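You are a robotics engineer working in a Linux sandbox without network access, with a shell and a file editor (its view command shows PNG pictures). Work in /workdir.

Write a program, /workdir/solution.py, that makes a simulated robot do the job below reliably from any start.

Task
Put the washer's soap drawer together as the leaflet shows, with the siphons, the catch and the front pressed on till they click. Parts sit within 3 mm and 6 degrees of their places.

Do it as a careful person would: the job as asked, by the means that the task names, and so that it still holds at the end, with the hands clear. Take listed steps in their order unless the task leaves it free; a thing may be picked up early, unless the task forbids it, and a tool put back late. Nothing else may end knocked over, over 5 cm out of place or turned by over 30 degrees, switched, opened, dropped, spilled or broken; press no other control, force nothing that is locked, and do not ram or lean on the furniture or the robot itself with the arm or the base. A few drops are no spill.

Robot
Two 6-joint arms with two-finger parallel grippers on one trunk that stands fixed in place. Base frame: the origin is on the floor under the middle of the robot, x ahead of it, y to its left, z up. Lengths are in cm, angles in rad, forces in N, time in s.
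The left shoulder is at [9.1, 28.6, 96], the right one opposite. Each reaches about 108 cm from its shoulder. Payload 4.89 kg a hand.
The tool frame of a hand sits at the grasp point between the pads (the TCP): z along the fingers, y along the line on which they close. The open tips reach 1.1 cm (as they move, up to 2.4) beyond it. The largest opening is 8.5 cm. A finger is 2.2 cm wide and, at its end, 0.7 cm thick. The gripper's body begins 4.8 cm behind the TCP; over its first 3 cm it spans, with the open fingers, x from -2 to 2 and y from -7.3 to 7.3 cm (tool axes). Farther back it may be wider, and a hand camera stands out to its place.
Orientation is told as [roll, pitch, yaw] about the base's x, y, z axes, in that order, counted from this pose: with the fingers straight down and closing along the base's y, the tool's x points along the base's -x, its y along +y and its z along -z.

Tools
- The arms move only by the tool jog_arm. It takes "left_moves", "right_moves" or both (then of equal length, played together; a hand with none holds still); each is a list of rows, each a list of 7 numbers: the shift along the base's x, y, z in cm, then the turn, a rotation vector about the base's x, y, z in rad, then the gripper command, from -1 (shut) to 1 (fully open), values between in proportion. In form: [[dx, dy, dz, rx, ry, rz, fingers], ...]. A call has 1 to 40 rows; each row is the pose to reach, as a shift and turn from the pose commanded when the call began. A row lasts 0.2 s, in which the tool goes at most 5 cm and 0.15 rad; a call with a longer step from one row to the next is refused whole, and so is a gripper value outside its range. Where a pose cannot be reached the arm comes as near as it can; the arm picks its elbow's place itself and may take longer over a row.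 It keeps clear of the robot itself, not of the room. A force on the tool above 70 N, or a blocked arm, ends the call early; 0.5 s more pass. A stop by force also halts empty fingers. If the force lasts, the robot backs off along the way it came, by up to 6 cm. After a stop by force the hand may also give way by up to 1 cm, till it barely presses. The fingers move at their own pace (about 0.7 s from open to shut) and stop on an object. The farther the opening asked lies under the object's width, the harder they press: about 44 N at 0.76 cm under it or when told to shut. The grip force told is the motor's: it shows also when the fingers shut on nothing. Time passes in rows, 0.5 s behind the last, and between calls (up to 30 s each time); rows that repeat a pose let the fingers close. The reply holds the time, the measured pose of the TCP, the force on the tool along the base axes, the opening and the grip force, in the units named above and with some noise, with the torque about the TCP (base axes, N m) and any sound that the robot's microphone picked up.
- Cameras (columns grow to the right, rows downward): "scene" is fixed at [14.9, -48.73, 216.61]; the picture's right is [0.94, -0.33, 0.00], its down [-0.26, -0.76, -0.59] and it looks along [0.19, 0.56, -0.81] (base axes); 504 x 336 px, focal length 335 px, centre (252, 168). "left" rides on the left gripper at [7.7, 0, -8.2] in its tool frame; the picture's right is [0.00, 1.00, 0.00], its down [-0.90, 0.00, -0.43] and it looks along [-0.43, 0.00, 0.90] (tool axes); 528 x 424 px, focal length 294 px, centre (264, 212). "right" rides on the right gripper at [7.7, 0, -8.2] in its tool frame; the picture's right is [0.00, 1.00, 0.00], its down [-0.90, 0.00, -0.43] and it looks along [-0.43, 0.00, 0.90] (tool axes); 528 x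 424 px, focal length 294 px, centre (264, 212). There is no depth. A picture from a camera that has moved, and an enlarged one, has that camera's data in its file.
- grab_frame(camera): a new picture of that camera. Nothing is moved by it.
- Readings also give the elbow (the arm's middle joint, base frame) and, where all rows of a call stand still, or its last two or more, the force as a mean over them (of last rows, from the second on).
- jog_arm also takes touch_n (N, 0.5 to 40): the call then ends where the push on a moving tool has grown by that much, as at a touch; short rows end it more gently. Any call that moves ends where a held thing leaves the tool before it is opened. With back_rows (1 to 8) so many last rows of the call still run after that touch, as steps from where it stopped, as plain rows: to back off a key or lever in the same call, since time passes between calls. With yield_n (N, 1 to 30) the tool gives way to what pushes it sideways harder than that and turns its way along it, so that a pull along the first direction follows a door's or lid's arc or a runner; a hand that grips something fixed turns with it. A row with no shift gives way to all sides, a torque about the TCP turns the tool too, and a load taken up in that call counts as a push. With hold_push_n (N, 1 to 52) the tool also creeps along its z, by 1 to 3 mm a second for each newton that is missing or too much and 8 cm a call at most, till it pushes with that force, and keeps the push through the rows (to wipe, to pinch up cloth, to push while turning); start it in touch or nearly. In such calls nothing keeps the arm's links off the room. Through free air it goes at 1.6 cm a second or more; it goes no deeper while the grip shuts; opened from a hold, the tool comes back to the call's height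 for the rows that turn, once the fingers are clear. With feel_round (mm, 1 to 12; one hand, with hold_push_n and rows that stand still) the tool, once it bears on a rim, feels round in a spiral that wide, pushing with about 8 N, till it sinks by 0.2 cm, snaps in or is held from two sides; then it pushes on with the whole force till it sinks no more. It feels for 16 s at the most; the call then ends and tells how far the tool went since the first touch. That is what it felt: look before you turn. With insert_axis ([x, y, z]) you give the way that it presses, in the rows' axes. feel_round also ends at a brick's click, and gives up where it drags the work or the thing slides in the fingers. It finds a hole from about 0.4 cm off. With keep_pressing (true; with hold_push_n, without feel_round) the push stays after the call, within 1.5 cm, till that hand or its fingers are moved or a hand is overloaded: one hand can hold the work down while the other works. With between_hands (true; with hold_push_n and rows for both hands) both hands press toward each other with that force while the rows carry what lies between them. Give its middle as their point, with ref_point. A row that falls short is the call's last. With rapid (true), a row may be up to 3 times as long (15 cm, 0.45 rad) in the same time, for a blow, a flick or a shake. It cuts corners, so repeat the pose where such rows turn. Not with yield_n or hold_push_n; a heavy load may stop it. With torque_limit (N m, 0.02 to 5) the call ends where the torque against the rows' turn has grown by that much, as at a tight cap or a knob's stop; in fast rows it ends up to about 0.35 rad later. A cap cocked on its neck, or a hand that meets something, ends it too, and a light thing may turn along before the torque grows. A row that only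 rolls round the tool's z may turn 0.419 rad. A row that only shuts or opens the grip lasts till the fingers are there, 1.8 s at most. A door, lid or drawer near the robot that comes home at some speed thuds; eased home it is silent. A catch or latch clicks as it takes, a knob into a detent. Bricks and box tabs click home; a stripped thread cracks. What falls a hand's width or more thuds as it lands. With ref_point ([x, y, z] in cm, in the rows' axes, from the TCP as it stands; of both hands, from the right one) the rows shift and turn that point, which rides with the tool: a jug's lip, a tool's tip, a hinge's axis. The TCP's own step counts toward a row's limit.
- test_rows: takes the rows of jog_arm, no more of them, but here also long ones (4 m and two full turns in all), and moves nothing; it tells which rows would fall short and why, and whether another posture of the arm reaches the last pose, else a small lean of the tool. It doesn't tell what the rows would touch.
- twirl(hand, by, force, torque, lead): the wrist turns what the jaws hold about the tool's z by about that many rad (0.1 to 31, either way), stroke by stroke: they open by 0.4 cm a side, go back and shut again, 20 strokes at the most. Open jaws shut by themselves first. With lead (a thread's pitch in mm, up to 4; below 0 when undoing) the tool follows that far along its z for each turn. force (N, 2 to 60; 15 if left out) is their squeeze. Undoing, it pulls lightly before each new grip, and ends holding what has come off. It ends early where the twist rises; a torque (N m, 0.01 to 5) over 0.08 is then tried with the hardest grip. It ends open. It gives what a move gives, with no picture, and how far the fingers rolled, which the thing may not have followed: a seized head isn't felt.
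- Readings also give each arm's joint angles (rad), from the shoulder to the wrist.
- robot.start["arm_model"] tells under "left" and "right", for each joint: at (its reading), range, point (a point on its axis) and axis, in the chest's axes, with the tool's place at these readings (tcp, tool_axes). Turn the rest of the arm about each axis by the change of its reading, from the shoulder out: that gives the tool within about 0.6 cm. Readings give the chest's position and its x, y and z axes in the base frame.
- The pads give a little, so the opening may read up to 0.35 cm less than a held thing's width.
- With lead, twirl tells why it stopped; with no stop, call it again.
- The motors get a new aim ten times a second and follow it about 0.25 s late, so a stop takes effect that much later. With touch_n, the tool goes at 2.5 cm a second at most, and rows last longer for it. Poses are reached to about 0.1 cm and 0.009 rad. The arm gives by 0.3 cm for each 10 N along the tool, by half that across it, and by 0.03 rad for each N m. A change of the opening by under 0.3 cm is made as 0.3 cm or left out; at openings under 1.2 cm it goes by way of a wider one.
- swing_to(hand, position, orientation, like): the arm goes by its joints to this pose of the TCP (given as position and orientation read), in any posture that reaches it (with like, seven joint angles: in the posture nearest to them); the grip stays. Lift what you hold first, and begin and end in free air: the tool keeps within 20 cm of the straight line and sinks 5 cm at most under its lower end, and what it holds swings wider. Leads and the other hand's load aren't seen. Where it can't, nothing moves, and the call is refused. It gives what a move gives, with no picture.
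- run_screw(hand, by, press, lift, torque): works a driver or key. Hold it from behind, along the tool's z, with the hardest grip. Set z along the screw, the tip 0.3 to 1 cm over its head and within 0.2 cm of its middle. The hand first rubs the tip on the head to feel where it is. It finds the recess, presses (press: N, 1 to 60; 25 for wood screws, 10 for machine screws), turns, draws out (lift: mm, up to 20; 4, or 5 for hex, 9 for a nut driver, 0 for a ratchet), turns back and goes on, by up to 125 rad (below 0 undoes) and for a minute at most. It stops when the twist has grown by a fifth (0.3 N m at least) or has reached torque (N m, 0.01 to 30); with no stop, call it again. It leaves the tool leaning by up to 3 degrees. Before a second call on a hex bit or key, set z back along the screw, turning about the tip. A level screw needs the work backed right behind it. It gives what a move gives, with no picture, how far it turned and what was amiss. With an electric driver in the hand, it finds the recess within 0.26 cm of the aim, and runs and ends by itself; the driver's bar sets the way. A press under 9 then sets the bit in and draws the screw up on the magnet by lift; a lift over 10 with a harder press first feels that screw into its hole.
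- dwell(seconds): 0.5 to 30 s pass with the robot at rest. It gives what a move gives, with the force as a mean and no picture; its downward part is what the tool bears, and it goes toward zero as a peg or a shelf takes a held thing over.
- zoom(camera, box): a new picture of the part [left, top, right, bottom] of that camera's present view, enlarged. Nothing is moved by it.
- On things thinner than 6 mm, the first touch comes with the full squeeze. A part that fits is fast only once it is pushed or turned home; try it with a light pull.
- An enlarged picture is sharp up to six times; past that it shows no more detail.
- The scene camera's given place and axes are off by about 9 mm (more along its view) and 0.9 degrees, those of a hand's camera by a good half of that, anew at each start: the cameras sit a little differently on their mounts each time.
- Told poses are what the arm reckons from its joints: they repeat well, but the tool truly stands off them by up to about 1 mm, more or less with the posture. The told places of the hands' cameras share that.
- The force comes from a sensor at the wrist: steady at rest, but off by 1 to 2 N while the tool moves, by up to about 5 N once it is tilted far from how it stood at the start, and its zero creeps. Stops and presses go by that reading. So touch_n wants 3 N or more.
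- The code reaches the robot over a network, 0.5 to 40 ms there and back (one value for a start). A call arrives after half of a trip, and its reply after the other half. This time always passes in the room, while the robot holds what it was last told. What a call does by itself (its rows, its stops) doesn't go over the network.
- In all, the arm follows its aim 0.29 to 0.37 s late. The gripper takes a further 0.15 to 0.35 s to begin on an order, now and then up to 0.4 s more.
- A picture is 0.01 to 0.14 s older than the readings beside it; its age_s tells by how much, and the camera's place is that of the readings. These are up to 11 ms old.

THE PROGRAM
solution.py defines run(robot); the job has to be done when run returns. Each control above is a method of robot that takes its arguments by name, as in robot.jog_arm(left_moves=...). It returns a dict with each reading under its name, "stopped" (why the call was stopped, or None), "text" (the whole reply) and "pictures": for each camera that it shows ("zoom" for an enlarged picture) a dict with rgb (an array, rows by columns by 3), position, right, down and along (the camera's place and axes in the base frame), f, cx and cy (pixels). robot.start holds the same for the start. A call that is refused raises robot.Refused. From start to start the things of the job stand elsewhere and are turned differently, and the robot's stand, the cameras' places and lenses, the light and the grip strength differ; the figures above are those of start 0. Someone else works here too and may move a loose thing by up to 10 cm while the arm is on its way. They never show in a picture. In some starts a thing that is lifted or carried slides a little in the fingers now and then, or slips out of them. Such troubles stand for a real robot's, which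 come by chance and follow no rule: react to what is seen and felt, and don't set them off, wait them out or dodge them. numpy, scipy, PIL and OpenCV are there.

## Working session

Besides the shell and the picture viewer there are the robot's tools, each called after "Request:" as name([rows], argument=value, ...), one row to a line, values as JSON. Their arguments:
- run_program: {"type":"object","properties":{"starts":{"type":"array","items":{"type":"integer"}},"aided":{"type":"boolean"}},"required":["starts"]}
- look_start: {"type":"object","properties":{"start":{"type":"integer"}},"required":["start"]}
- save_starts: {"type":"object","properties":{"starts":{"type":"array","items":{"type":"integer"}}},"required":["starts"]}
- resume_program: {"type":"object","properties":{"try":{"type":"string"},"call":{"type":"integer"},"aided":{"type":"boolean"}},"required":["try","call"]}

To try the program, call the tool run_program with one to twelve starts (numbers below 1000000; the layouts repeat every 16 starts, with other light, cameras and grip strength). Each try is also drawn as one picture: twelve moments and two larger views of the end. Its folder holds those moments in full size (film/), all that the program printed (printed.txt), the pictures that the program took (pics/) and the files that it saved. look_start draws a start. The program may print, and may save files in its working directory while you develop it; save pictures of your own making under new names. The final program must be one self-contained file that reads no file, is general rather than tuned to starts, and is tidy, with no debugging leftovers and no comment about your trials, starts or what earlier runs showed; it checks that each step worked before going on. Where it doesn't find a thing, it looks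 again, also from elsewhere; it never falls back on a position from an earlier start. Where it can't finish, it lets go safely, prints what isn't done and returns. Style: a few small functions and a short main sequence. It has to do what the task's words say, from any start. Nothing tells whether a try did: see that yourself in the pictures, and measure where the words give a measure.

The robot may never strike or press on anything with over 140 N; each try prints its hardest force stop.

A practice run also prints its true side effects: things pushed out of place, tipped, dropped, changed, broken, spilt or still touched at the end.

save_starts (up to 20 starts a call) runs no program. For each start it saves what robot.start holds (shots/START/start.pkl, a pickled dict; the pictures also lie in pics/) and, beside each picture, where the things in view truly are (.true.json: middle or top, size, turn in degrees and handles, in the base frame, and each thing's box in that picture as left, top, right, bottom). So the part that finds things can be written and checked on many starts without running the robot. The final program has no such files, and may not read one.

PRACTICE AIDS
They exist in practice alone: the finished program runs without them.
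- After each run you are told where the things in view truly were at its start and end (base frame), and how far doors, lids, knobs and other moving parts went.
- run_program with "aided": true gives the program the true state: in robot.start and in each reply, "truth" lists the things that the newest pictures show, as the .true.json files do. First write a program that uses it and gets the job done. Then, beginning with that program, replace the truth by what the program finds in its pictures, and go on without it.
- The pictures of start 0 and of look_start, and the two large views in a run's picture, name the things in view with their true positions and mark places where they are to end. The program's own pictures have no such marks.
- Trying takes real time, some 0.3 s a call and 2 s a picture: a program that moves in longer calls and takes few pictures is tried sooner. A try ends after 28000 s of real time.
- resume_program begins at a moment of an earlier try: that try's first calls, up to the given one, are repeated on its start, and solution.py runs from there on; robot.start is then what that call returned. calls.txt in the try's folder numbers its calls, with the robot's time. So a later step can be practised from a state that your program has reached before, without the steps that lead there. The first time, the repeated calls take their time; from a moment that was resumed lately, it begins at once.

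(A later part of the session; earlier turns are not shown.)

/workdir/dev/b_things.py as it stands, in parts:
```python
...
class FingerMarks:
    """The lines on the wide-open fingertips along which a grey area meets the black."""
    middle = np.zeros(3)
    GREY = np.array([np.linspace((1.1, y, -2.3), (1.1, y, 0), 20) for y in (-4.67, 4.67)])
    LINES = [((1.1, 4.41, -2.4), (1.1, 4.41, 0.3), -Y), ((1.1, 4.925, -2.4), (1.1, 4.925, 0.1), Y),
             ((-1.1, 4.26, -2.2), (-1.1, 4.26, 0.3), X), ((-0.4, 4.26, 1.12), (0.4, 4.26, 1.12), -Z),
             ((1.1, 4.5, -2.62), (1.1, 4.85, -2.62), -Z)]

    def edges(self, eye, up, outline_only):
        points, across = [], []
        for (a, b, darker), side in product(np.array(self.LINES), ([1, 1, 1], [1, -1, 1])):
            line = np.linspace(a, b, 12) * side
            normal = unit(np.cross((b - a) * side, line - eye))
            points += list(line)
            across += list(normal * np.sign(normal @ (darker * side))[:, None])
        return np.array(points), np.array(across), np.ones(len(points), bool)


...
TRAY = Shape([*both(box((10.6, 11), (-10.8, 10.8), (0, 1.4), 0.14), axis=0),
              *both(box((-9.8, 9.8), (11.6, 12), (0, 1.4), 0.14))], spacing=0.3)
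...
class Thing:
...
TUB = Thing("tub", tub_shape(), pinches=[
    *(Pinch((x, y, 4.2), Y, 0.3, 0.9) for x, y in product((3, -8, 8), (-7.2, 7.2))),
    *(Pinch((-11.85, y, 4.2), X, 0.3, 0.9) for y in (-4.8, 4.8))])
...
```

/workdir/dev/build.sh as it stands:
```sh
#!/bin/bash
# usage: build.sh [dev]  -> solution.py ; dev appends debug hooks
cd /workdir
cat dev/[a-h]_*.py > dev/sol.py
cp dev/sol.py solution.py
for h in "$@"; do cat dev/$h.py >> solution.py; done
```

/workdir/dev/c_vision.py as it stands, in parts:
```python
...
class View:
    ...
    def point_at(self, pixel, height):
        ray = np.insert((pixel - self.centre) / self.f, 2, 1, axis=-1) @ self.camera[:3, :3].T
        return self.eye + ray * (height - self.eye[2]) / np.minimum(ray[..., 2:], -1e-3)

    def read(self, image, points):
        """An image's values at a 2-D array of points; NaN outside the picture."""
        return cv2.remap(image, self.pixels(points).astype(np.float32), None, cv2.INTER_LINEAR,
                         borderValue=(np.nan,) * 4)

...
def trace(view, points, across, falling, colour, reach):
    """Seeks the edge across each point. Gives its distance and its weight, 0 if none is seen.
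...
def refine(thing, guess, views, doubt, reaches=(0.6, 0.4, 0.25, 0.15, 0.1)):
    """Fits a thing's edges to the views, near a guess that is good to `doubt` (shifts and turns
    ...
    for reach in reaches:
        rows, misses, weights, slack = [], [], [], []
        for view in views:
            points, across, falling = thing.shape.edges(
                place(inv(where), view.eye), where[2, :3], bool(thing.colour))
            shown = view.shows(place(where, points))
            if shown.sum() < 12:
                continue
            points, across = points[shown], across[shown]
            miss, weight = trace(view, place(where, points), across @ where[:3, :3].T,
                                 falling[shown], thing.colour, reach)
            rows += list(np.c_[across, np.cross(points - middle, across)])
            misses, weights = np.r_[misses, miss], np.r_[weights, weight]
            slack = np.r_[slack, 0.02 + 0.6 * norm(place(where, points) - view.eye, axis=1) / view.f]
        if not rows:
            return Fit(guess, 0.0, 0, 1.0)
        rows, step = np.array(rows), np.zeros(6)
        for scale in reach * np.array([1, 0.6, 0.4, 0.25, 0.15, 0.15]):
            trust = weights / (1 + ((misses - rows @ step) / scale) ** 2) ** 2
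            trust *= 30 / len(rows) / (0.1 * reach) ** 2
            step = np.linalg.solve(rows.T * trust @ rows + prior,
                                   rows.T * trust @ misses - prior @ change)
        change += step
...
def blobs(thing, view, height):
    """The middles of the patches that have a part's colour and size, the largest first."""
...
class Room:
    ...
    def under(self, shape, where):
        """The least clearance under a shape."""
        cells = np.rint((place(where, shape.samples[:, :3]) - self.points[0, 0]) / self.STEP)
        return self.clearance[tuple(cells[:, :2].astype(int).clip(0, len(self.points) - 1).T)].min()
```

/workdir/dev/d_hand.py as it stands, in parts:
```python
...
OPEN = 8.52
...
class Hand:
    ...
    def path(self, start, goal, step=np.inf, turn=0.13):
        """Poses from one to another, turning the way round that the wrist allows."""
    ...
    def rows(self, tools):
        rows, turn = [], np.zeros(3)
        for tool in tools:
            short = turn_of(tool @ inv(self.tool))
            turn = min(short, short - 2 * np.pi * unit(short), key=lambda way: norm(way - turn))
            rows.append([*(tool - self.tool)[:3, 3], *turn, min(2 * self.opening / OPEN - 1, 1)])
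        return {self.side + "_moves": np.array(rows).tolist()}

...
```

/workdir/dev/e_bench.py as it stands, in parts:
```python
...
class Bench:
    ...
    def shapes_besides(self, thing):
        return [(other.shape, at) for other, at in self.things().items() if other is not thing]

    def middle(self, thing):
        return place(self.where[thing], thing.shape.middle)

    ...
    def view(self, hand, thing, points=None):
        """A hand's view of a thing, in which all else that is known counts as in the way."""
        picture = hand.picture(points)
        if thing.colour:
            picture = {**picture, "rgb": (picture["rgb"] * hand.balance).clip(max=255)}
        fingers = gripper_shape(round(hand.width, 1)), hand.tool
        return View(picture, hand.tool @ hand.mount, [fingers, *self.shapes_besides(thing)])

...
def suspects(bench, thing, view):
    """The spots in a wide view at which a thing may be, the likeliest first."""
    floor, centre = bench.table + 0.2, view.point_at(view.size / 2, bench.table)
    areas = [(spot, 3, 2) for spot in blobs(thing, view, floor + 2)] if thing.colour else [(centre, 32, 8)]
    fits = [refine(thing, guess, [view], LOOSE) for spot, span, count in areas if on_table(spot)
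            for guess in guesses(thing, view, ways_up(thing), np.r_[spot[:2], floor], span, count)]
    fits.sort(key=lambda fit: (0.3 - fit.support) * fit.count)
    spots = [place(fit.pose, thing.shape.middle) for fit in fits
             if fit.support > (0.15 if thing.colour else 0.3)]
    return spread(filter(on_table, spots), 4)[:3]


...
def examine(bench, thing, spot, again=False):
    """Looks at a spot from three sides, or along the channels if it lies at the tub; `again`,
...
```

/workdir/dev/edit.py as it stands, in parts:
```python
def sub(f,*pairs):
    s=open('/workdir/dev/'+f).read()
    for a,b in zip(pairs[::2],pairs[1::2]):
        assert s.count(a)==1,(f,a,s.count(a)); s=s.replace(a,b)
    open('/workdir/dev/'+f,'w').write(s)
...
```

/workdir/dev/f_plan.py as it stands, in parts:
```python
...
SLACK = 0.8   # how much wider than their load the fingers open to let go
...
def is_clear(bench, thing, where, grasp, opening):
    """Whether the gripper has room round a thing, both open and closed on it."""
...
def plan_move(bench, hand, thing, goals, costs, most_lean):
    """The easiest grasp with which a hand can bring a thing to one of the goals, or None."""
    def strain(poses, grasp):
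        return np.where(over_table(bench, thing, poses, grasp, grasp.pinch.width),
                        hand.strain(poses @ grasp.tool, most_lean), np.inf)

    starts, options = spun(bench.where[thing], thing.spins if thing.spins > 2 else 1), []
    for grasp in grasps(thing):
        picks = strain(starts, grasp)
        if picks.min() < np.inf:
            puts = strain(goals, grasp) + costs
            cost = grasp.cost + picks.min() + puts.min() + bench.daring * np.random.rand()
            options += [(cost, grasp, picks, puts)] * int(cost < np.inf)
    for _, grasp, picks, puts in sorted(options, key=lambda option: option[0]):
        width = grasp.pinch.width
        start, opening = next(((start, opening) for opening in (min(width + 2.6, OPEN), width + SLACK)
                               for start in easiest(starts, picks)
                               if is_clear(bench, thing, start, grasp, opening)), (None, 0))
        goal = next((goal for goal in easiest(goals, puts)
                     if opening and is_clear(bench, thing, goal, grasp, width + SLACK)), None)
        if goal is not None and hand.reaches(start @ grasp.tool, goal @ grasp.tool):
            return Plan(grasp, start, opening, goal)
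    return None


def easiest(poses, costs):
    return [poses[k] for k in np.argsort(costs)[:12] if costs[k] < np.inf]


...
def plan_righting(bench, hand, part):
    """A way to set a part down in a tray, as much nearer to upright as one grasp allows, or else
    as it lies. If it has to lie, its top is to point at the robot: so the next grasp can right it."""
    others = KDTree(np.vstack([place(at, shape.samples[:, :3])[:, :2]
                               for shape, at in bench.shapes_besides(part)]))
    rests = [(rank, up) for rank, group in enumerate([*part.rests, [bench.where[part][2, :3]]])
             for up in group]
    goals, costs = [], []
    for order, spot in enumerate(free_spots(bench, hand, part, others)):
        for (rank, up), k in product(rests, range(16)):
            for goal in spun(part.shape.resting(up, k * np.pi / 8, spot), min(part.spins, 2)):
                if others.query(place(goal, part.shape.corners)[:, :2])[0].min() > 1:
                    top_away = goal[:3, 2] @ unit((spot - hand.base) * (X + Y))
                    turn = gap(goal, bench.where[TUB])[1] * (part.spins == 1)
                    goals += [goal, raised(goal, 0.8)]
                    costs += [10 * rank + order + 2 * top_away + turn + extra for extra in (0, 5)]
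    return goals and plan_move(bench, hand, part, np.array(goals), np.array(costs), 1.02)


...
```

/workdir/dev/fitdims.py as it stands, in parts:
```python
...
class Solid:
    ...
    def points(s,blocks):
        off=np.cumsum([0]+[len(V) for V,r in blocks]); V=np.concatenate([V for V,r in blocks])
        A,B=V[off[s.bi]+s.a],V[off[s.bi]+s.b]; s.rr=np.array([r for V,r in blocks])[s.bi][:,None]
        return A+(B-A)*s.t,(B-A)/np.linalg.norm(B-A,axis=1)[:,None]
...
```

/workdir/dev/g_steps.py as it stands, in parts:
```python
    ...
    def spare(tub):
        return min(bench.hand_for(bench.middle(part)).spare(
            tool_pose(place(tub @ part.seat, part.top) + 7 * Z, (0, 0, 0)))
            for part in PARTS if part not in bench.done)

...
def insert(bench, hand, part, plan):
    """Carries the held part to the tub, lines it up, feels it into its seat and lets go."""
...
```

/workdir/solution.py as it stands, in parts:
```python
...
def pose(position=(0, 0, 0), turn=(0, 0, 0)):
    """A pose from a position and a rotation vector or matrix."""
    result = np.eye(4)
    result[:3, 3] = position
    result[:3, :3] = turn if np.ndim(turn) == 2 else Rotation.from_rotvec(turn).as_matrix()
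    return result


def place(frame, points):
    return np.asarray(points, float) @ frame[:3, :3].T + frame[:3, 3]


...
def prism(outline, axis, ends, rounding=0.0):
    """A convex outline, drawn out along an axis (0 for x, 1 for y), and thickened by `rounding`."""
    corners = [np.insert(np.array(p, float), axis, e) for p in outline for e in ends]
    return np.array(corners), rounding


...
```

```bash
cd /workdir; dev/build.sh; awk 'length>100{print FILENAME": "FNR": "length": "$0}' dev/[a-g]_*.py; python3 -m pyflakes solution.py 2>&1 | head; cat dev/sum.py | head -60
```

```text
dev/b_things.py: 29: 101:              ((-1.1, 4.26, -2.2), (-1.1, 4.26, 0.3), X), ((-0.4, 4.26, 1.12), (0.4, 4.26, 1.12), -Z),
dev/b_things.py: 48: 104:                prism([(-0.2, 0.08), (2.35, 0.08), (2.35, 0.62), (-0.2, 1.32)], 1, (-0.87, 0.87), 0.08)])
dev/c_vision.py: 97: 101:             slack = np.r_[slack, 0.02 + 0.6 * norm(place(where, points) - view.eye, axis=1) / view.f]
dev/c_vision.py: 108: 102:     seen, crosswise = (weights > 0.3) & (abs(misses - rows @ step) < slack), np.less(*abs(rows.T[:2]))
dev/c_vision.py: 167: 102:     fits = [refine(thing, where, [view], [0.3] * 3 + [0.01] * 3, (0.25, 0.15, 0.1)) for view in views]
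dev/d_hand.py: 99: 102:         return np.where(able, lean + 2 * lean ** 2 + 0.1 * twist ** 2 + (1.8 - spare).clip(0), np.inf)
dev/e_bench.py: 62: 101:         tops = [place(at, shape.corners)[:, 2].max() for shape, at in self.shapes_besides(hand.load)]
dev/e_bench.py: 106: 107:     areas = [(spot, 3, 2) for spot in blobs(thing, view, floor + 2)] if thing.colour else [(centre, 32, 8)]
dev/f_plan.py: 59: 102:         start, opening = next(((start, opening) for opening in (min(width + 2.6, OPEN), width + SLACK)
dev/f_plan.py: 94: 102:     as it lies. If it has to lie, its top is to point at the robot: so the next grasp can right it."""
dev/g_steps.py: 23: 107:         examine(bench, Thing("tray", TRAY, proof=0.42), np.mean([bench.middle(part) for part in parts], 0))
dev/g_steps.py: 94: 104:         half, goal = [pose((-s * back, s * aside, 0)) @ tub @ pose(turn=s * turn * Z) for s in (0.5, 1)]
dev/g_steps.py: 98: 111:             costs += [0.2 * np.hypot(back, aside) + 3 * abs(turn) + max(3 - clearance, 0)] * int(clearance > 0)
dev/g_steps.py: 136: 101:     """Presses a part down with the shut fingertips till it clicks, or lightly if it has no click."""
dev/g_steps.py: 156: 101:     """Looks whether a part sits within 3 mm and 6 degrees of its place; in doubt, from higher up."""
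python3.13: No module named pyflakes
import sys,re,glob
for d in sys.argv[1:]:
    print('==',d)
    L=open(d+'/log.txt').read().split('\n'); cur=None; out=[]
    for l in L:
        b=l[l.find(']')+2:]; n=l[1:4].strip()
        if b.startswith('advance'): out.append(f'{n} {b[8:14]}:')
        if not out: 
            if 'TROUBLE' in b: print('  ',l[:110])
            if b.startswith('examine'): m=re.search(r'(True|False) (\S+) ev (\S+) vs (\S+) last (\S+)',b); print(f"{b[8:11]}{'' if m[1]=='True' else '-FAIL'} {m[3]}/{m[4]}/{m[5][-2:]}"+(f' ({m[2]})' if float(m[2][:-1])>8 else ''),end='\n' if 0 else ' | ')
            continue
        if b.startswith('plan'):
            m=re.findall(r'\[([^\]]*)\]',b); out[-1]+=(' TUB' if 'plan tub' in b else '')+(' NOPLAN' if 'NONE' in b else ' p'+'>'.join(','.join(x.replace('.','').replace('-0','0').split()) for x in m[1:3])+re.search(r'cost (\S+)',b).expand(r' c\1'))
        if b.startswith('  track'): out[-1]+=' '+('T' if 'tub' in b else 't')+re.search(r'(\d\.\d\d) \d\.\d\d single',b)[1][-2:]
        if b.startswith('  load'):
            m=re.search(r'(\d\.\d\d) shift\(tool\) \[([^\]]*)\] turn \[([^\]]*)\]',b); s=[float(x) for x in m[2].split()]; out[-1]+=f' L{m[1][-2:]}({s[0]:+.2f},{s[2]:+.2f},{float(m[3].split()[1]):+.0f})'
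        if b.startswith('insert'): out[-1]+=' |'
        if b.startswith('set_down'): out[-1]+=' SETDOWN'
        if b.startswith('examine') and 'True' in b and out[-1].split()[1][:3] not in b[8:12]: continue
        if b.startswith('examine'): out[-1]+=' ex'+('T' if 'tub' in b else '')+('' if 'True' in b else 'FAIL')+re.search(r'last (\S+)',b)[1][-2:]+('' if 'tub' in b or 'False' in b else '@'+','.join('%.0f'%float(x) for x in re.findall(r'\[([^\]]*)\]',b)[0].split())+' up'+','.join('%.1f'%float(x) for x in re.findall(r'\[([^\]]*)\]',b)[1].split())+(' tt'+b.split('tilt ')[1] if 'tilt ' in b else ''))
        if b.startswith('DROP'): out[-1]+=' DROP'
        if "'touch_n': 6" in b: out[-1]+=' i'
        if 'hold_push' in b: out[-1]+=' '+re.search(r"hold_push_n': (\d+)",b)[1]
        if 'HEARD' in b: out[-1]+='*'+b.split('HEARD ')[1]
        if b.startswith('check '):
            m=re.search(r'(\d\.\d\d) \[([^\]]*)\]',b); out[-1]+=f" ck{m[1][-2:]}[{','.join('%.2f'%float(x) for x in m[2].split())}]"
        if ('TROUBLE' in b or 'REFUSED' in b) and 'purpose' not in b: out[-1]+=f' !!{n} '+b[11:90]
    print('\n'+'\n'.join(out).replace('the fingers met something on the way to the','MET'))
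```

```bash
cd /workdir/dev; cat > /tmp/e1.py <<'E'
import sys; sys.path.insert(0,'/workdir/dev')
from edit import *
sub('b_things.py',
'''    LINES = [((1.1, 4.41, -2.4), (1.1, 4.41, 0.3), -Y), ((1.1, 4.925, -2.4), (1.1, 4.925, 0.1), Y),
             ((-1.1, 4.26, -2.2), (-1.1, 4.26, 0.3), X), ((-0.4, 4.26, 1.12), (0.4, 4.26, 1.12), -Z),
             ((1.1, 4.5, -2.62), (1.1, 4.85, -2.62), -Z)]
''','''    LINES = [((1.1, 4.41, -2.4), (1.1, 4.41, 0.3), -Y),   # two ends, and the way to the black
             ((1.1, 4.925, -2.4), (1.1, 4.925, 0.1), Y),
             ((-1.1, 4.26, -2.2), (-1.1, 4.26, 0.3), X),
             ((-0.4, 4.26, 1.12), (0.4, 4.26, 1.12), -Z),
             ((1.1, 4.5, -2.62), (1.1, 4.85, -2.62), -Z)]
''',
'''               prism([(-0.2, 0.08), (2.35, 0.08), (2.35, 0.62), (-0.2, 1.32)], 1, (-0.87, 0.87), 0.08)])
''','''               prism([(-0.2, 0.08), (2.35, 0.08), (2.35, 0.62), (-0.2, 1.32)],
                     1, (-0.87, 0.87), 0.08)])
''')
sub('c_vision.py',
'''            points, across = points[shown], across[shown]
            miss, weight = trace(view, place(where, points), across @ where[:3, :3].T,
                                 falling[shown], thing.colour, reach)
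            rows += list(np.c_[across, np.cross(points - middle, across)])
            misses, weights = np.r_[misses, miss], np.r_[weights, weight]
            slack = np.r_[slack, 0.02 + 0.6 * norm(place(where, points) - view.eye, axis=1) / view.f]
''','''            points, across, placed = points[shown], across[shown], place(where, points[shown])
            miss, weight = trace(view, placed, across @ where[:3, :3].T, falling[shown],
                                 thing.colour, reach)
            rows += list(np.c_[across, np.cross(points - middle, across)])
            misses, weights = np.r_[misses, miss], np.r_[weights, weight]
            slack = np.r_[slack, 0.02 + 0.6 * norm(placed - view.eye, axis=1) / view.f]
''',
'''    seen, crosswise = (weights > 0.3) & (abs(misses - rows @ step) < slack), np.less(*abs(rows.T[:2]))
''','''    seen = (weights > 0.3) & (abs(misses - rows @ step) < slack)
    crosswise = abs(rows[:, 0]) < abs(rows[:, 1])
''',
'''    fits = [refine(thing, where, [view], [0.3] * 3 + [0.01] * 3, (0.25, 0.15, 0.1)) for view in views]
''','''    doubt = [0.3] * 3 + [0.01] * 3
    fits = [refine(thing, where, [view], doubt, (0.25, 0.15, 0.1)) for view in views]
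''')
sub('d_hand.py',
'''        return np.where(able, lean + 2 * lean ** 2 + 0.1 * twist ** 2 + (1.8 - spare).clip(0), np.inf)
''','''        effort = lean + 2 * lean ** 2 + 0.1 * twist ** 2 + (1.8 - spare).clip(0)
        return np.where(able, effort, np.inf)
''')
sub('e_bench.py',
'''        tops = [place(at, shape.corners)[:, 2].max() for shape, at in self.shapes_besides(hand.load)]
''','''        tops = [place(at, shape.corners)[:, 2].max()
                for shape, at in self.shapes_besides(hand.load)]
''',
'''    floor, centre = bench.table + 0.2, view.point_at(view.size / 2, bench.table)
    areas = [(spot, 3, 2) for spot in blobs(thing, view, floor + 2)] if thing.colour else [(centre, 32, 8)]
''','''    floor = bench.table + 0.2
    if thing.colour:
        areas = [(spot, 3, 2) for spot in blobs(thing, view, floor + 2)]
    else:
        areas = [(view.point_at(view.size / 2, bench.table), 32, 8)]
''')
sub('f_plan.py',
'''        start, opening = next(((start, opening) for opening in (min(width + 2.6, OPEN), width + SLACK)
                               for start in easiest(starts, picks)
                               if is_clear(bench, thing, start, grasp, opening)), (None, 0))
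''','''        choices = product((min(width + 2.6, OPEN), width + SLACK), easiest(starts, picks))
        start, opening = next(((start, opening) for opening, start in choices
                               if is_clear(bench, thing, start, grasp, opening)), (None, 0))
''',
'''    """A way to set a part down in a tray, as much nearer to upright as one grasp allows, or else
    as it lies. If it has to lie, its top is to point at the robot: so the next grasp can right it."""
''','''    """A way to set a part down in a tray, as much nearer to upright as one grasp allows, or else
    as it lies. If it has to lie, its top is to point at the robot, for the next grasp."""
''')
sub('g_steps.py',
'''        examine(bench, Thing("tray", TRAY, proof=0.42), np.mean([bench.middle(part) for part in parts], 0))
''','''        among = np.mean([bench.middle(part) for part in parts], 0)
        examine(bench, Thing("tray", TRAY, proof=0.42), among)
''',
'''        half, goal = [pose((-s * back, s * aside, 0)) @ tub @ pose(turn=s * turn * Z) for s in (0.5, 1)]
        if spare(goal) > 1.6:
            clearance = min(room.under(TUB.shape, half), room.under(TUB.shape, goal))
            goals += [goal] * int(clearance > 0)
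            costs += [0.2 * np.hypot(back, aside) + 3 * abs(turn) + max(3 - clearance, 0)] * int(clearance > 0)
''','''        way = [pose((-s * back, s * aside, 0)) @ tub @ pose(turn=s * turn * Z) for s in (0.5, 1)]
        clearance = spare(way[-1]) > 1.6 and min(room.under(TUB.shape, at) for at in way)
        if clearance:
            goals.append(way[-1])
            costs.append(0.2 * np.hypot(back, aside) + 3 * abs(turn) + max(3 - clearance, 0))
''',
'''    """Presses a part down with the shut fingertips till it clicks, or lightly if it has no click."""
''','''    """Presses a part down with the shut fingertips till it clicks; lightly if it has no click."""
''',
'''    """Looks whether a part sits within 3 mm and 6 degrees of its place; in doubt, from higher up."""
''','''    """Looks whether a part sits within 3 mm and 6 degrees of its place; in doubt, from higher."""
''')
sub('f_plan.py',
'''            options += [(cost, grasp, picks, puts)] * int(cost < np.inf)
''','''            if cost < np.inf:
                options.append((cost, grasp, picks, puts))
''')
E
python3 /tmp/e1.py; cd ..; dev/build.sh hook; awk 'length>100{print FILENAME": "FNR": "length": "$0}' dev/[a-g]_*.py; python3 -c "
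import ast; ast.parse(open('solution.py').read())"
```

```text
(no output)
```

Request:
run_program(starts=[304,305,306,307,308,309,310,311])

```text
start 304: the program ran to its end; ended at 645 s after 409 calls; force stops 0; side effects: none; picture: runs/029_start304/film.png
truly, at the start (base frame, cm): dispenser drawer tub middle [91.1, 6.5, 76.5], turned -107.0 degrees; teal baffle middle [95.1, 39.8, 77.3], turned -91.0 degrees; softener grille middle [85.3, -18.3, 75.7], turned -91.0 degrees; blue siphon middle [83.7, 49.9, 77.1], turned -91.0 degrees; green siphon middle [83.6, 39.9, 77.1], turned -91.0 degrees; release catch middle [85.1, -28.6, 75.2], turned -91.0 degrees; drawer front middle [95.1, -23.5, 77.8], turned 179.0 degrees; drawer front tray middle [90.2, -23.4, 74.7], turned -91.0 degrees
truly, at the end (base frame, cm): dispenser drawer tub middle [77.3, 2.3, 76.5], turned -91.0 degrees; orange gate middle [72.5, 5.7, 77.3], turned -91.0 degrees; teal baffle middle [82.1, 0.6, 77.3], turned -91.0 degrees; softener grille middle [77.2, -6.0, 78.9], turned -91.0 degrees; blue siphon middle [77.4, 5.2, 77.1], turned -131.0 degrees; green siphon middle [82.2, 9.6, 77.1], turned -107.0 degrees; release catch middle [77.5, 11.1, 78.6], turned -91.0 degrees; drawer front middle [77.2, -11.0, 77.4], turned -91.0 degrees
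The drawer is put together.

start 305: the program ran to its end; ended at 606 s after 399 calls; force stops 0; side effects: none; picture: runs/029_start305/film.png
truly, at the start (base frame, cm): dispenser drawer tub middle [80.1, -8.5, 76.5], turned -83.0 degrees; orange gate middle [80.3, 28.0, 77.3], turned -117.0 degrees; teal baffle middle [75.7, 19.1, 77.3], turned -117.0 degrees; softener grille middle [68.7, -36.1, 75.7], turned -88.0 degrees; blue siphon middle [70.0, 33.2, 77.1], turned -117.0 degrees; green siphon middle [65.5, 24.3, 77.1], turned -117.0 degrees; release catch middle [69.1, -46.3, 75.2], turned -88.0 degrees; drawer front middle [78.8, -40.7, 77.8], turned -178.0 degrees; siphon tray middle [72.6, 26.2, 74.9], turned -117.0 degrees; drawer front tray middle [73.9, -40.9, 74.7], turned -88.0 degrees
truly, at the end (base frame, cm): dispenser drawer tub middle [75.3, -6.4, 76.5], turned -83.0 degrees; orange gate middle [70.2, -3.6, 77.3], turned -83.0 degrees; teal baffle middle [80.3, -7.3, 77.3], turned -83.0 degrees; softener grille middle [76.3, -14.6, 78.9], turned -82.0 degrees; blue siphon middle [75.0, -3.5, 77.1], turned -154.0 degrees; green siphon middle [79.1, 1.6, 77.1], turned -134.0 degrees; release catch middle [74.2, 2.4, 78.6], turned -83.0 degrees; drawer front middle [77.0, -19.5, 77.4], turned -83.0 degrees; drawer front tray middle [73.9, -40.9, 74.7], turned -88.0 degrees
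The drawer is put together.

start 306: the program ran to its end; ended at 617 s after 405 calls; force stops 0; side effects: none; picture: runs/029_start306/film.png
truly, at the start (base frame, cm): dispenser drawer tub middle [78.4, 4.2, 76.5], turned -86.0 degrees; orange gate middle [77.9, 38.5, 77.3], turned -97.0 degrees; teal baffle middle [76.7, 28.6, 77.3], turned -97.0 degrees; softener grille middle [67.7, -27.7, 75.7], turned -67.0 degrees; blue siphon middle [66.4, 39.8, 77.1], turned -97.0 degrees; green siphon middle [65.3, 29.9, 77.1], turned -97.0 degrees; release catch middle [71.7, -37.2, 75.2], turned -67.0 degrees; drawer front middle [78.8, -28.5, 77.8], turned -157.0 degrees; siphon tray middle [71.3, 34.2, 74.9], turned -97.0 degrees; drawer front tray middle [74.2, -30.4, 74.7], turned -67.0 degrees
truly, at the end (base frame, cm): dispenser drawer tub middle [76.6, 4.4, 76.5], turned -87.0 degrees; orange gate middle [71.6, 7.5, 77.3], turned -87.0 degrees; teal baffle middle [81.5, 3.1, 77.3], turned -87.0 degrees; softener grille middle [77.1, -3.9, 78.9], turned -87.0 degrees; blue siphon middle [76.4, 7.3, 77.1], turned -122.0 degrees; green siphon middle [81.0, 12.0, 77.1], turned -108.0 degrees; drawer front middle [77.4, -8.8, 77.4], turned -87.0 degrees; siphon tray middle [71.3, 34.2, 74.9], turned -97.0 degrees
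The drawer is put together.

start 307: the program ran to its end; ended at 543 s after 360 calls; force stops 0; side effects: none; picture: runs/029_start307/film.png
truly, at the start (base frame, cm): dispenser drawer tub middle [76.4, 0.1, 76.5], turned -71.0 degrees; orange gate middle [74.0, 41.6, 77.3], turned -65.0 degrees; teal baffle middle [78.1, 32.5, 77.3], turned -65.0 degrees; softener grille middle [70.2, -23.9, 75.7], turned -89.0 degrees; blue siphon middle [63.5, 36.8, 77.1], turned -65.0 degrees; green siphon middle [67.7, 27.7, 77.1], turned -65.0 degrees; release catch middle [70.4, -34.2, 75.2], turned -89.0 degrees; drawer front middle [80.3, -28.7, 77.8], turned -179.0 degrees; siphon tray middle [70.6, 34.6, 74.9], turned -65.0 degrees; drawer front tray middle [75.3, -28.8, 74.7], turned -89.0 degrees
truly, at the end (base frame, cm): dispenser drawer tub middle [76.8, -0.2, 76.5], turned -71.0 degrees; orange gate middle [71.2, 1.4, 77.3], turned -71.0 degrees; teal baffle middle [81.9, -0.2, 77.3], turned -71.0 degrees; softener grille middle [79.5, -8.0, 78.9], turned -71.0 degrees; blue siphon middle [75.9, 2.5, 77.1], turned -92.0 degrees; green siphon middle [78.9, 8.4, 77.1], turned -82.0 degrees; release catch middle [73.9, 8.1, 78.6], turned -71.0 degrees; drawer front middle [81.1, -12.7, 77.4], turned -71.0 degrees; siphon tray middle [70.6, 34.6, 74.9], turned -65.0 degrees
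The drawer is put together.

start 308: the program ran to its end; ended at 598 s after 397 calls; force stops 0; side effects: none; picture: runs/029_start308/film.png
truly, at the start (base frame, cm): dispenser drawer tub middle [74.1, -8.4, 76.5], turned -87.0 degrees; orange gate middle [73.5, 25.7, 77.3], turned -77.0 degrees; teal baffle middle [75.7, 15.9, 77.3], turned -77.0 degrees; softener grille middle [64.3, -42.3, 75.7], turned -97.0 degrees; blue siphon middle [62.3, 23.1, 77.1], turned -77.0 degrees; green siphon middle [64.5, 13.4, 77.1], turned -77.0 degrees; release catch middle [63.0, -52.5, 75.2], turned -97.0 degrees; drawer front middle [73.6, -48.5, 77.8], turned 173.0 degrees; drawer front tray middle [68.7, -47.9, 74.7], turned -97.0 degrees; siphon tray middle [68.7, 19.5, 74.9], turned -77.0 degrees
truly, at the end (base frame, cm): dispenser drawer tub middle [74.3, -8.5, 76.5], turned -87.0 degrees; orange gate middle [69.3, -5.3, 77.3], turned -87.0 degrees; teal baffle middle [79.2, -9.8, 77.3], turned -87.0 degrees; softener grille middle [74.7, -16.8, 78.9], turned -87.0 degrees; blue siphon middle [74.1, -5.6, 77.1], turned -106.0 degrees; green siphon middle [78.7, -0.9, 77.1], turned -87.0 degrees; drawer front middle [75.0, -21.7, 77.4], turned -87.0 degrees; drawer front tray middle [68.7, -47.9, 74.7], turned -97.0 degrees
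grille: the grille is not where it was
The drawer is put together.

start 309: the program ran to its end; ended at 612 s after 402 calls; force stops 0; side effects: none; picture: runs/029_start309/film.png
truly, at the start (base frame, cm): dispenser drawer tub middle [89.9, 3.5, 76.5], turned -71.0 degrees; orange gate middle [87.8, 39.1, 77.3], turned -97.0 degrees; teal baffle middle [86.6, 29.2, 77.3], turned -97.0 degrees; softener grille middle [80.2, -23.2, 75.7], turned -93.0 degrees; blue siphon middle [76.4, 40.5, 77.1], turned -97.0 degrees; green siphon middle [75.2, 30.5, 77.1], turned -97.0 degrees; release catch middle [79.7, -33.4, 75.2], turned -93.0 degrees; drawer front middle [89.9, -28.7, 77.8], turned 177.0 degrees; siphon tray middle [81.3, 34.8, 74.9], turned -97.0 degrees; drawer front tray middle [84.9, -28.4, 74.7], turned -93.0 degrees
truly, at the end (base frame, cm): dispenser drawer tub middle [80.1, 3.6, 76.5], turned -72.0 degrees; orange gate middle [74.5, 5.3, 77.3], turned -72.0 degrees; teal baffle middle [85.1, 3.6, 77.3], turned -72.0 degrees; softener grille middle [82.7, -4.2, 78.9], turned -71.0 degrees; blue siphon middle [79.2, 6.3, 77.1], turned -117.0 degrees; green siphon middle [82.3, 12.1, 77.1], turned -112.0 degrees; release catch middle [77.3, 12.0, 78.6], turned -72.0 degrees; drawer front middle [84.3, -9.0, 77.4], turned -72.0 degrees
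The drawer is put together.

start 310: the program ran to its end; ended at 609 s after 405 calls; force stops 0; side effects: none; picture: runs/029_start310/film.png
truly, at the start (base frame, cm): dispenser drawer tub middle [77.8, 1.0, 76.5], turned -106.0 degrees; orange gate middle [81.6, 39.0, 77.3], turned -123.0 degrees; teal baffle middle [76.1, 30.6, 77.3], turned -123.0 degrees; softener grille middle [70.3, -22.5, 75.7], turned -98.0 degrees; blue siphon middle [72.0, 45.3, 77.1], turned -123.0 degrees; green siphon middle [66.5, 36.9, 77.1], turned -123.0 degrees; release catch middle [68.9, -32.7, 75.2], turned -98.0 degrees; drawer front middle [79.5, -28.8, 77.8], turned 172.0 degrees; drawer front tray middle [74.6, -28.1, 74.7], turned -98.0 degrees; siphon tray middle [73.8, 38.1, 74.9], turned -123.0 degrees
truly, at the end (base frame, cm): dispenser drawer tub middle [77.1, -1.0, 76.5], turned -106.0 degrees; orange gate middle [73.5, 3.6, 77.3], turned -106.0 degrees; teal baffle middle [81.3, -3.9, 77.3], turned -106.0 degrees; softener grille middle [74.8, -9.0, 78.9], turned -106.0 degrees; blue siphon middle [77.9, 1.8, 77.1], turned -149.0 degrees; green siphon middle [83.8, 4.8, 77.1], turned -141.0 degrees; release catch middle [79.6, 7.5, 78.6], turned -106.0 degrees; drawer front middle [73.4, -13.7, 77.4], turned -106.0 degrees; siphon tray middle [73.8, 38.1, 74.9], turned -123.0 degrees
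The drawer is put together.

start 311: the program ran to its end; ended at 626 s after 409 calls; force stops 0; side effects: none; picture: runs/029_start311/film.png
truly, at the start (base frame, cm): dispenser drawer tub middle [85.8, -4.1, 76.5], turned -94.0 degrees; orange gate middle [88.4, 35.0, 77.3], turned -75.0 degrees; teal baffle middle [91.0, 25.3, 77.3], turned -75.0 degrees; softener grille middle [79.4, -36.3, 75.7], turned -80.0 degrees; blue siphon middle [77.3, 32.0, 77.1], turned -75.0 degrees; green siphon middle [79.9, 22.4, 77.1], turned -75.0 degrees; release catch middle [81.1, -46.5, 75.2], turned -80.0 degrees; drawer front middle [90.0, -39.5, 77.8], turned -170.0 degrees; siphon tray middle [83.9, 28.6, 74.9], turned -75.0 degrees; drawer front tray middle [85.1, -40.4, 74.7], turned -80.0 degrees
truly, at the end (base frame, cm): dispenser drawer tub middle [77.8, -1.9, 76.5], turned -94.0 degrees; orange gate middle [73.3, 1.9, 77.3], turned -94.0 degrees; teal baffle middle [82.5, -3.8, 77.3], turned -94.0 degrees; softener grille middle [77.2, -10.1, 78.9], turned -94.0 degrees; blue siphon middle [78.0, 1.0, 77.1], turned -94.0 degrees; green siphon middle [83.1, 5.1, 77.1], turned -90.0 degrees; release catch middle [78.4, 6.9, 78.6], turned -94.0 degrees; drawer front middle [76.9, -15.1, 77.4], turned -94.0 degrees
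The drawer is put together.
```

```bash
cd /workdir; ls runs/029_start304 | head -20; cat runs/029_start304/printed.txt | head; python3 dev/sum.py runs/029_start30[48]; grep -c TROUBLE runs/029_*/log.txt; grep -h maxrss runs/029_*/log.txt
```

```text
calls.txt
film
film.png
log.txt
meta.pkl
ov
pics
printed.txt
solution.py
The drawer is put together.
== runs/029_start304
tub 2901/1719/86 | gre 246/0/89 | blu 237/0/95 | tea 184/-119/70 | ora 169/-190/68 | gri 516/-98/99 | cat 384/132/99 | fro 841/778/81 | tra 727/726/64 | tra 406/404/60 | 
88 green : TUB p0,0,-107>0,0,-90 c0.00 T94 T95 T94 p0,0,4>0,0,-11 c0.00 t77 t79 t56 | L97(-0.02,-0.02,-0) T88 L93(+0.04,-0.05,-1) T87 i 20 30 40*snap T91 ck56[-0.01,-0.04,0.03]
157 blue s: p0,0,17>0,0,-23 c0.00 t85 t99 t75 | L91(-0.02,-0.00,+0) T93 L97(+0.06,-0.08,-1) T95 i 20*snap T94 ck86[-0.00,-0.03,0.05]
193 teal b: p0,0,-91>0,0,-90 c0.00 t63 t83 t63 | L90(-0.01,-0.13,-1) T98 L90(-0.02,+0.02,+0) T98 i 8 T98 ck67[-0.18,0.04,-0.05]
230 orange: p0,0,-91>0,0,-90 c0.00 t84 t83 t65 | L90(-0.01,-0.20,-2) T97 L92(-0.01,+0.02,+0) T91 i 8 T95 ck71[-0.10,-0.05,-0.05]
272 grille: p0,0,89>0,0,89 c0.00 t00 t99 t00 | L00(+0.08,-0.07,-0) T86 L00(+0.01,-0.00,+0) T73 i 8 T87 ck97[0.03,-0.00,-0.00]
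318 catch : p0,0,89>0,0,89 c0.00 t97 t96 t98 | L97(+0.09,-0.05,-0) T96 L98(-0.03,+0.07,-1) T89 i 20 30*snap T90 ck96[0.00,0.01,-0.02]
363 front : p0,11,-91>0,11,-1 c0.00 t90 t99 t95 | L94(+0.00,-0.00,+0) T94 L96(+0.01,-0.05,-0) T95 i i 20*snap T00 ck00[0.02,-0.00,-0.04]
== runs/029_start308
tub 2394/1312/80 | gre 266/0/92 | blu 236/0/96 | tea 148/4/66 | ora 302/-236/83 | gri 510/0/98 | cat 374/123/98 | fro 1141/923/92 | tra 1172/1168/73 | tra 810/804/69 | 
88 green : p0,0,-9>0,0,-19 c0.00 t73 t65 t57 | L82(-0.01,+0.03,+0) T91 L93(+0.03,-0.03,-1) T82 i 20 30*snap T88 ck51[-0.01,-0.03,0.01]
124 blue s: p0,0,-2>0,0,-30 c0.00 t64 t70 t46 | L91(+0.04,-0.06,-1) T94 L91(+0.01,-0.02,-0) T97 i 20*snap T99 ck62[-0.01,-0.01,0.02]
160 teal b: p0,0,-78>0,0,-86 c0.00 t84 t98 t87 | L91(+0.04,-0.06,-1) T99 L89(+0.01,+0.01,-0) T99 i 8 T98 ck86[-0.04,0.02,-0.03]
194 orange: p0,0,-77>0,0,-86 c0.00 t99 t99 t94 | L91(+0.06,-0.08,-1) T98 L90(-0.02,+0.03,+0) T94 i 8 T92 ck94[-0.04,0.01,-0.03]
228 grille: p0,0,-97>0,0,-86 c0.00 t82 t00 !!237 track the grille is not where it was ex96@69,-47,75 up0.0,-0.0,1.0
268 grille: p0,0,-8>0,0,3 c1.00 t99 t98 t98 | L00(+0.00,-0.07,-1) T93 L96(+0.03,-0.07,-0) T90 i 8 T92 ck00[0.06,0.00,-0.00]
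301 catch : p0,0,83>0,0,93 c0.00 t93 t93 t95 | L00(+0.11,-0.01,-1) T00 L00(-0.00,+0.01,-0) T00 i 20 30*snap T95 ck88[-0.00,0.01,-0.03]
348 front : p0,0,-97>0,0,3 c0.00 t00 t00 t97 | L99(-0.04,+0.01,+1) T92 L94(-0.06,-0.10,-1) T00 i i 20*snap T00 ck99[0.02,-0.01,-0.06]
runs/029_start304/log.txt:0
runs/029_start305/log.txt:0
runs/029_start306/log.txt:0
runs/029_start307/log.txt:0
runs/029_start308/log.txt:1
runs/029_start309/log.txt:0
runs/029_start310/log.txt:0
runs/029_start311/log.txt:0
[409   645] maxrss 215 cpu 59.249866692
[399   606] maxrss 224 cpu 57.578427293
[405   617] maxrss 233 cpu 58.186971107
[360   543] maxrss 218 cpu 49.188580539
[397   598] maxrss 222 cpu 66.347099997
[402   612] maxrss 227 cpu 55.666683252
[405   609] maxrss 217 cpu 58.248691717
[409   626] maxrss 225 cpu 54.784321555
```

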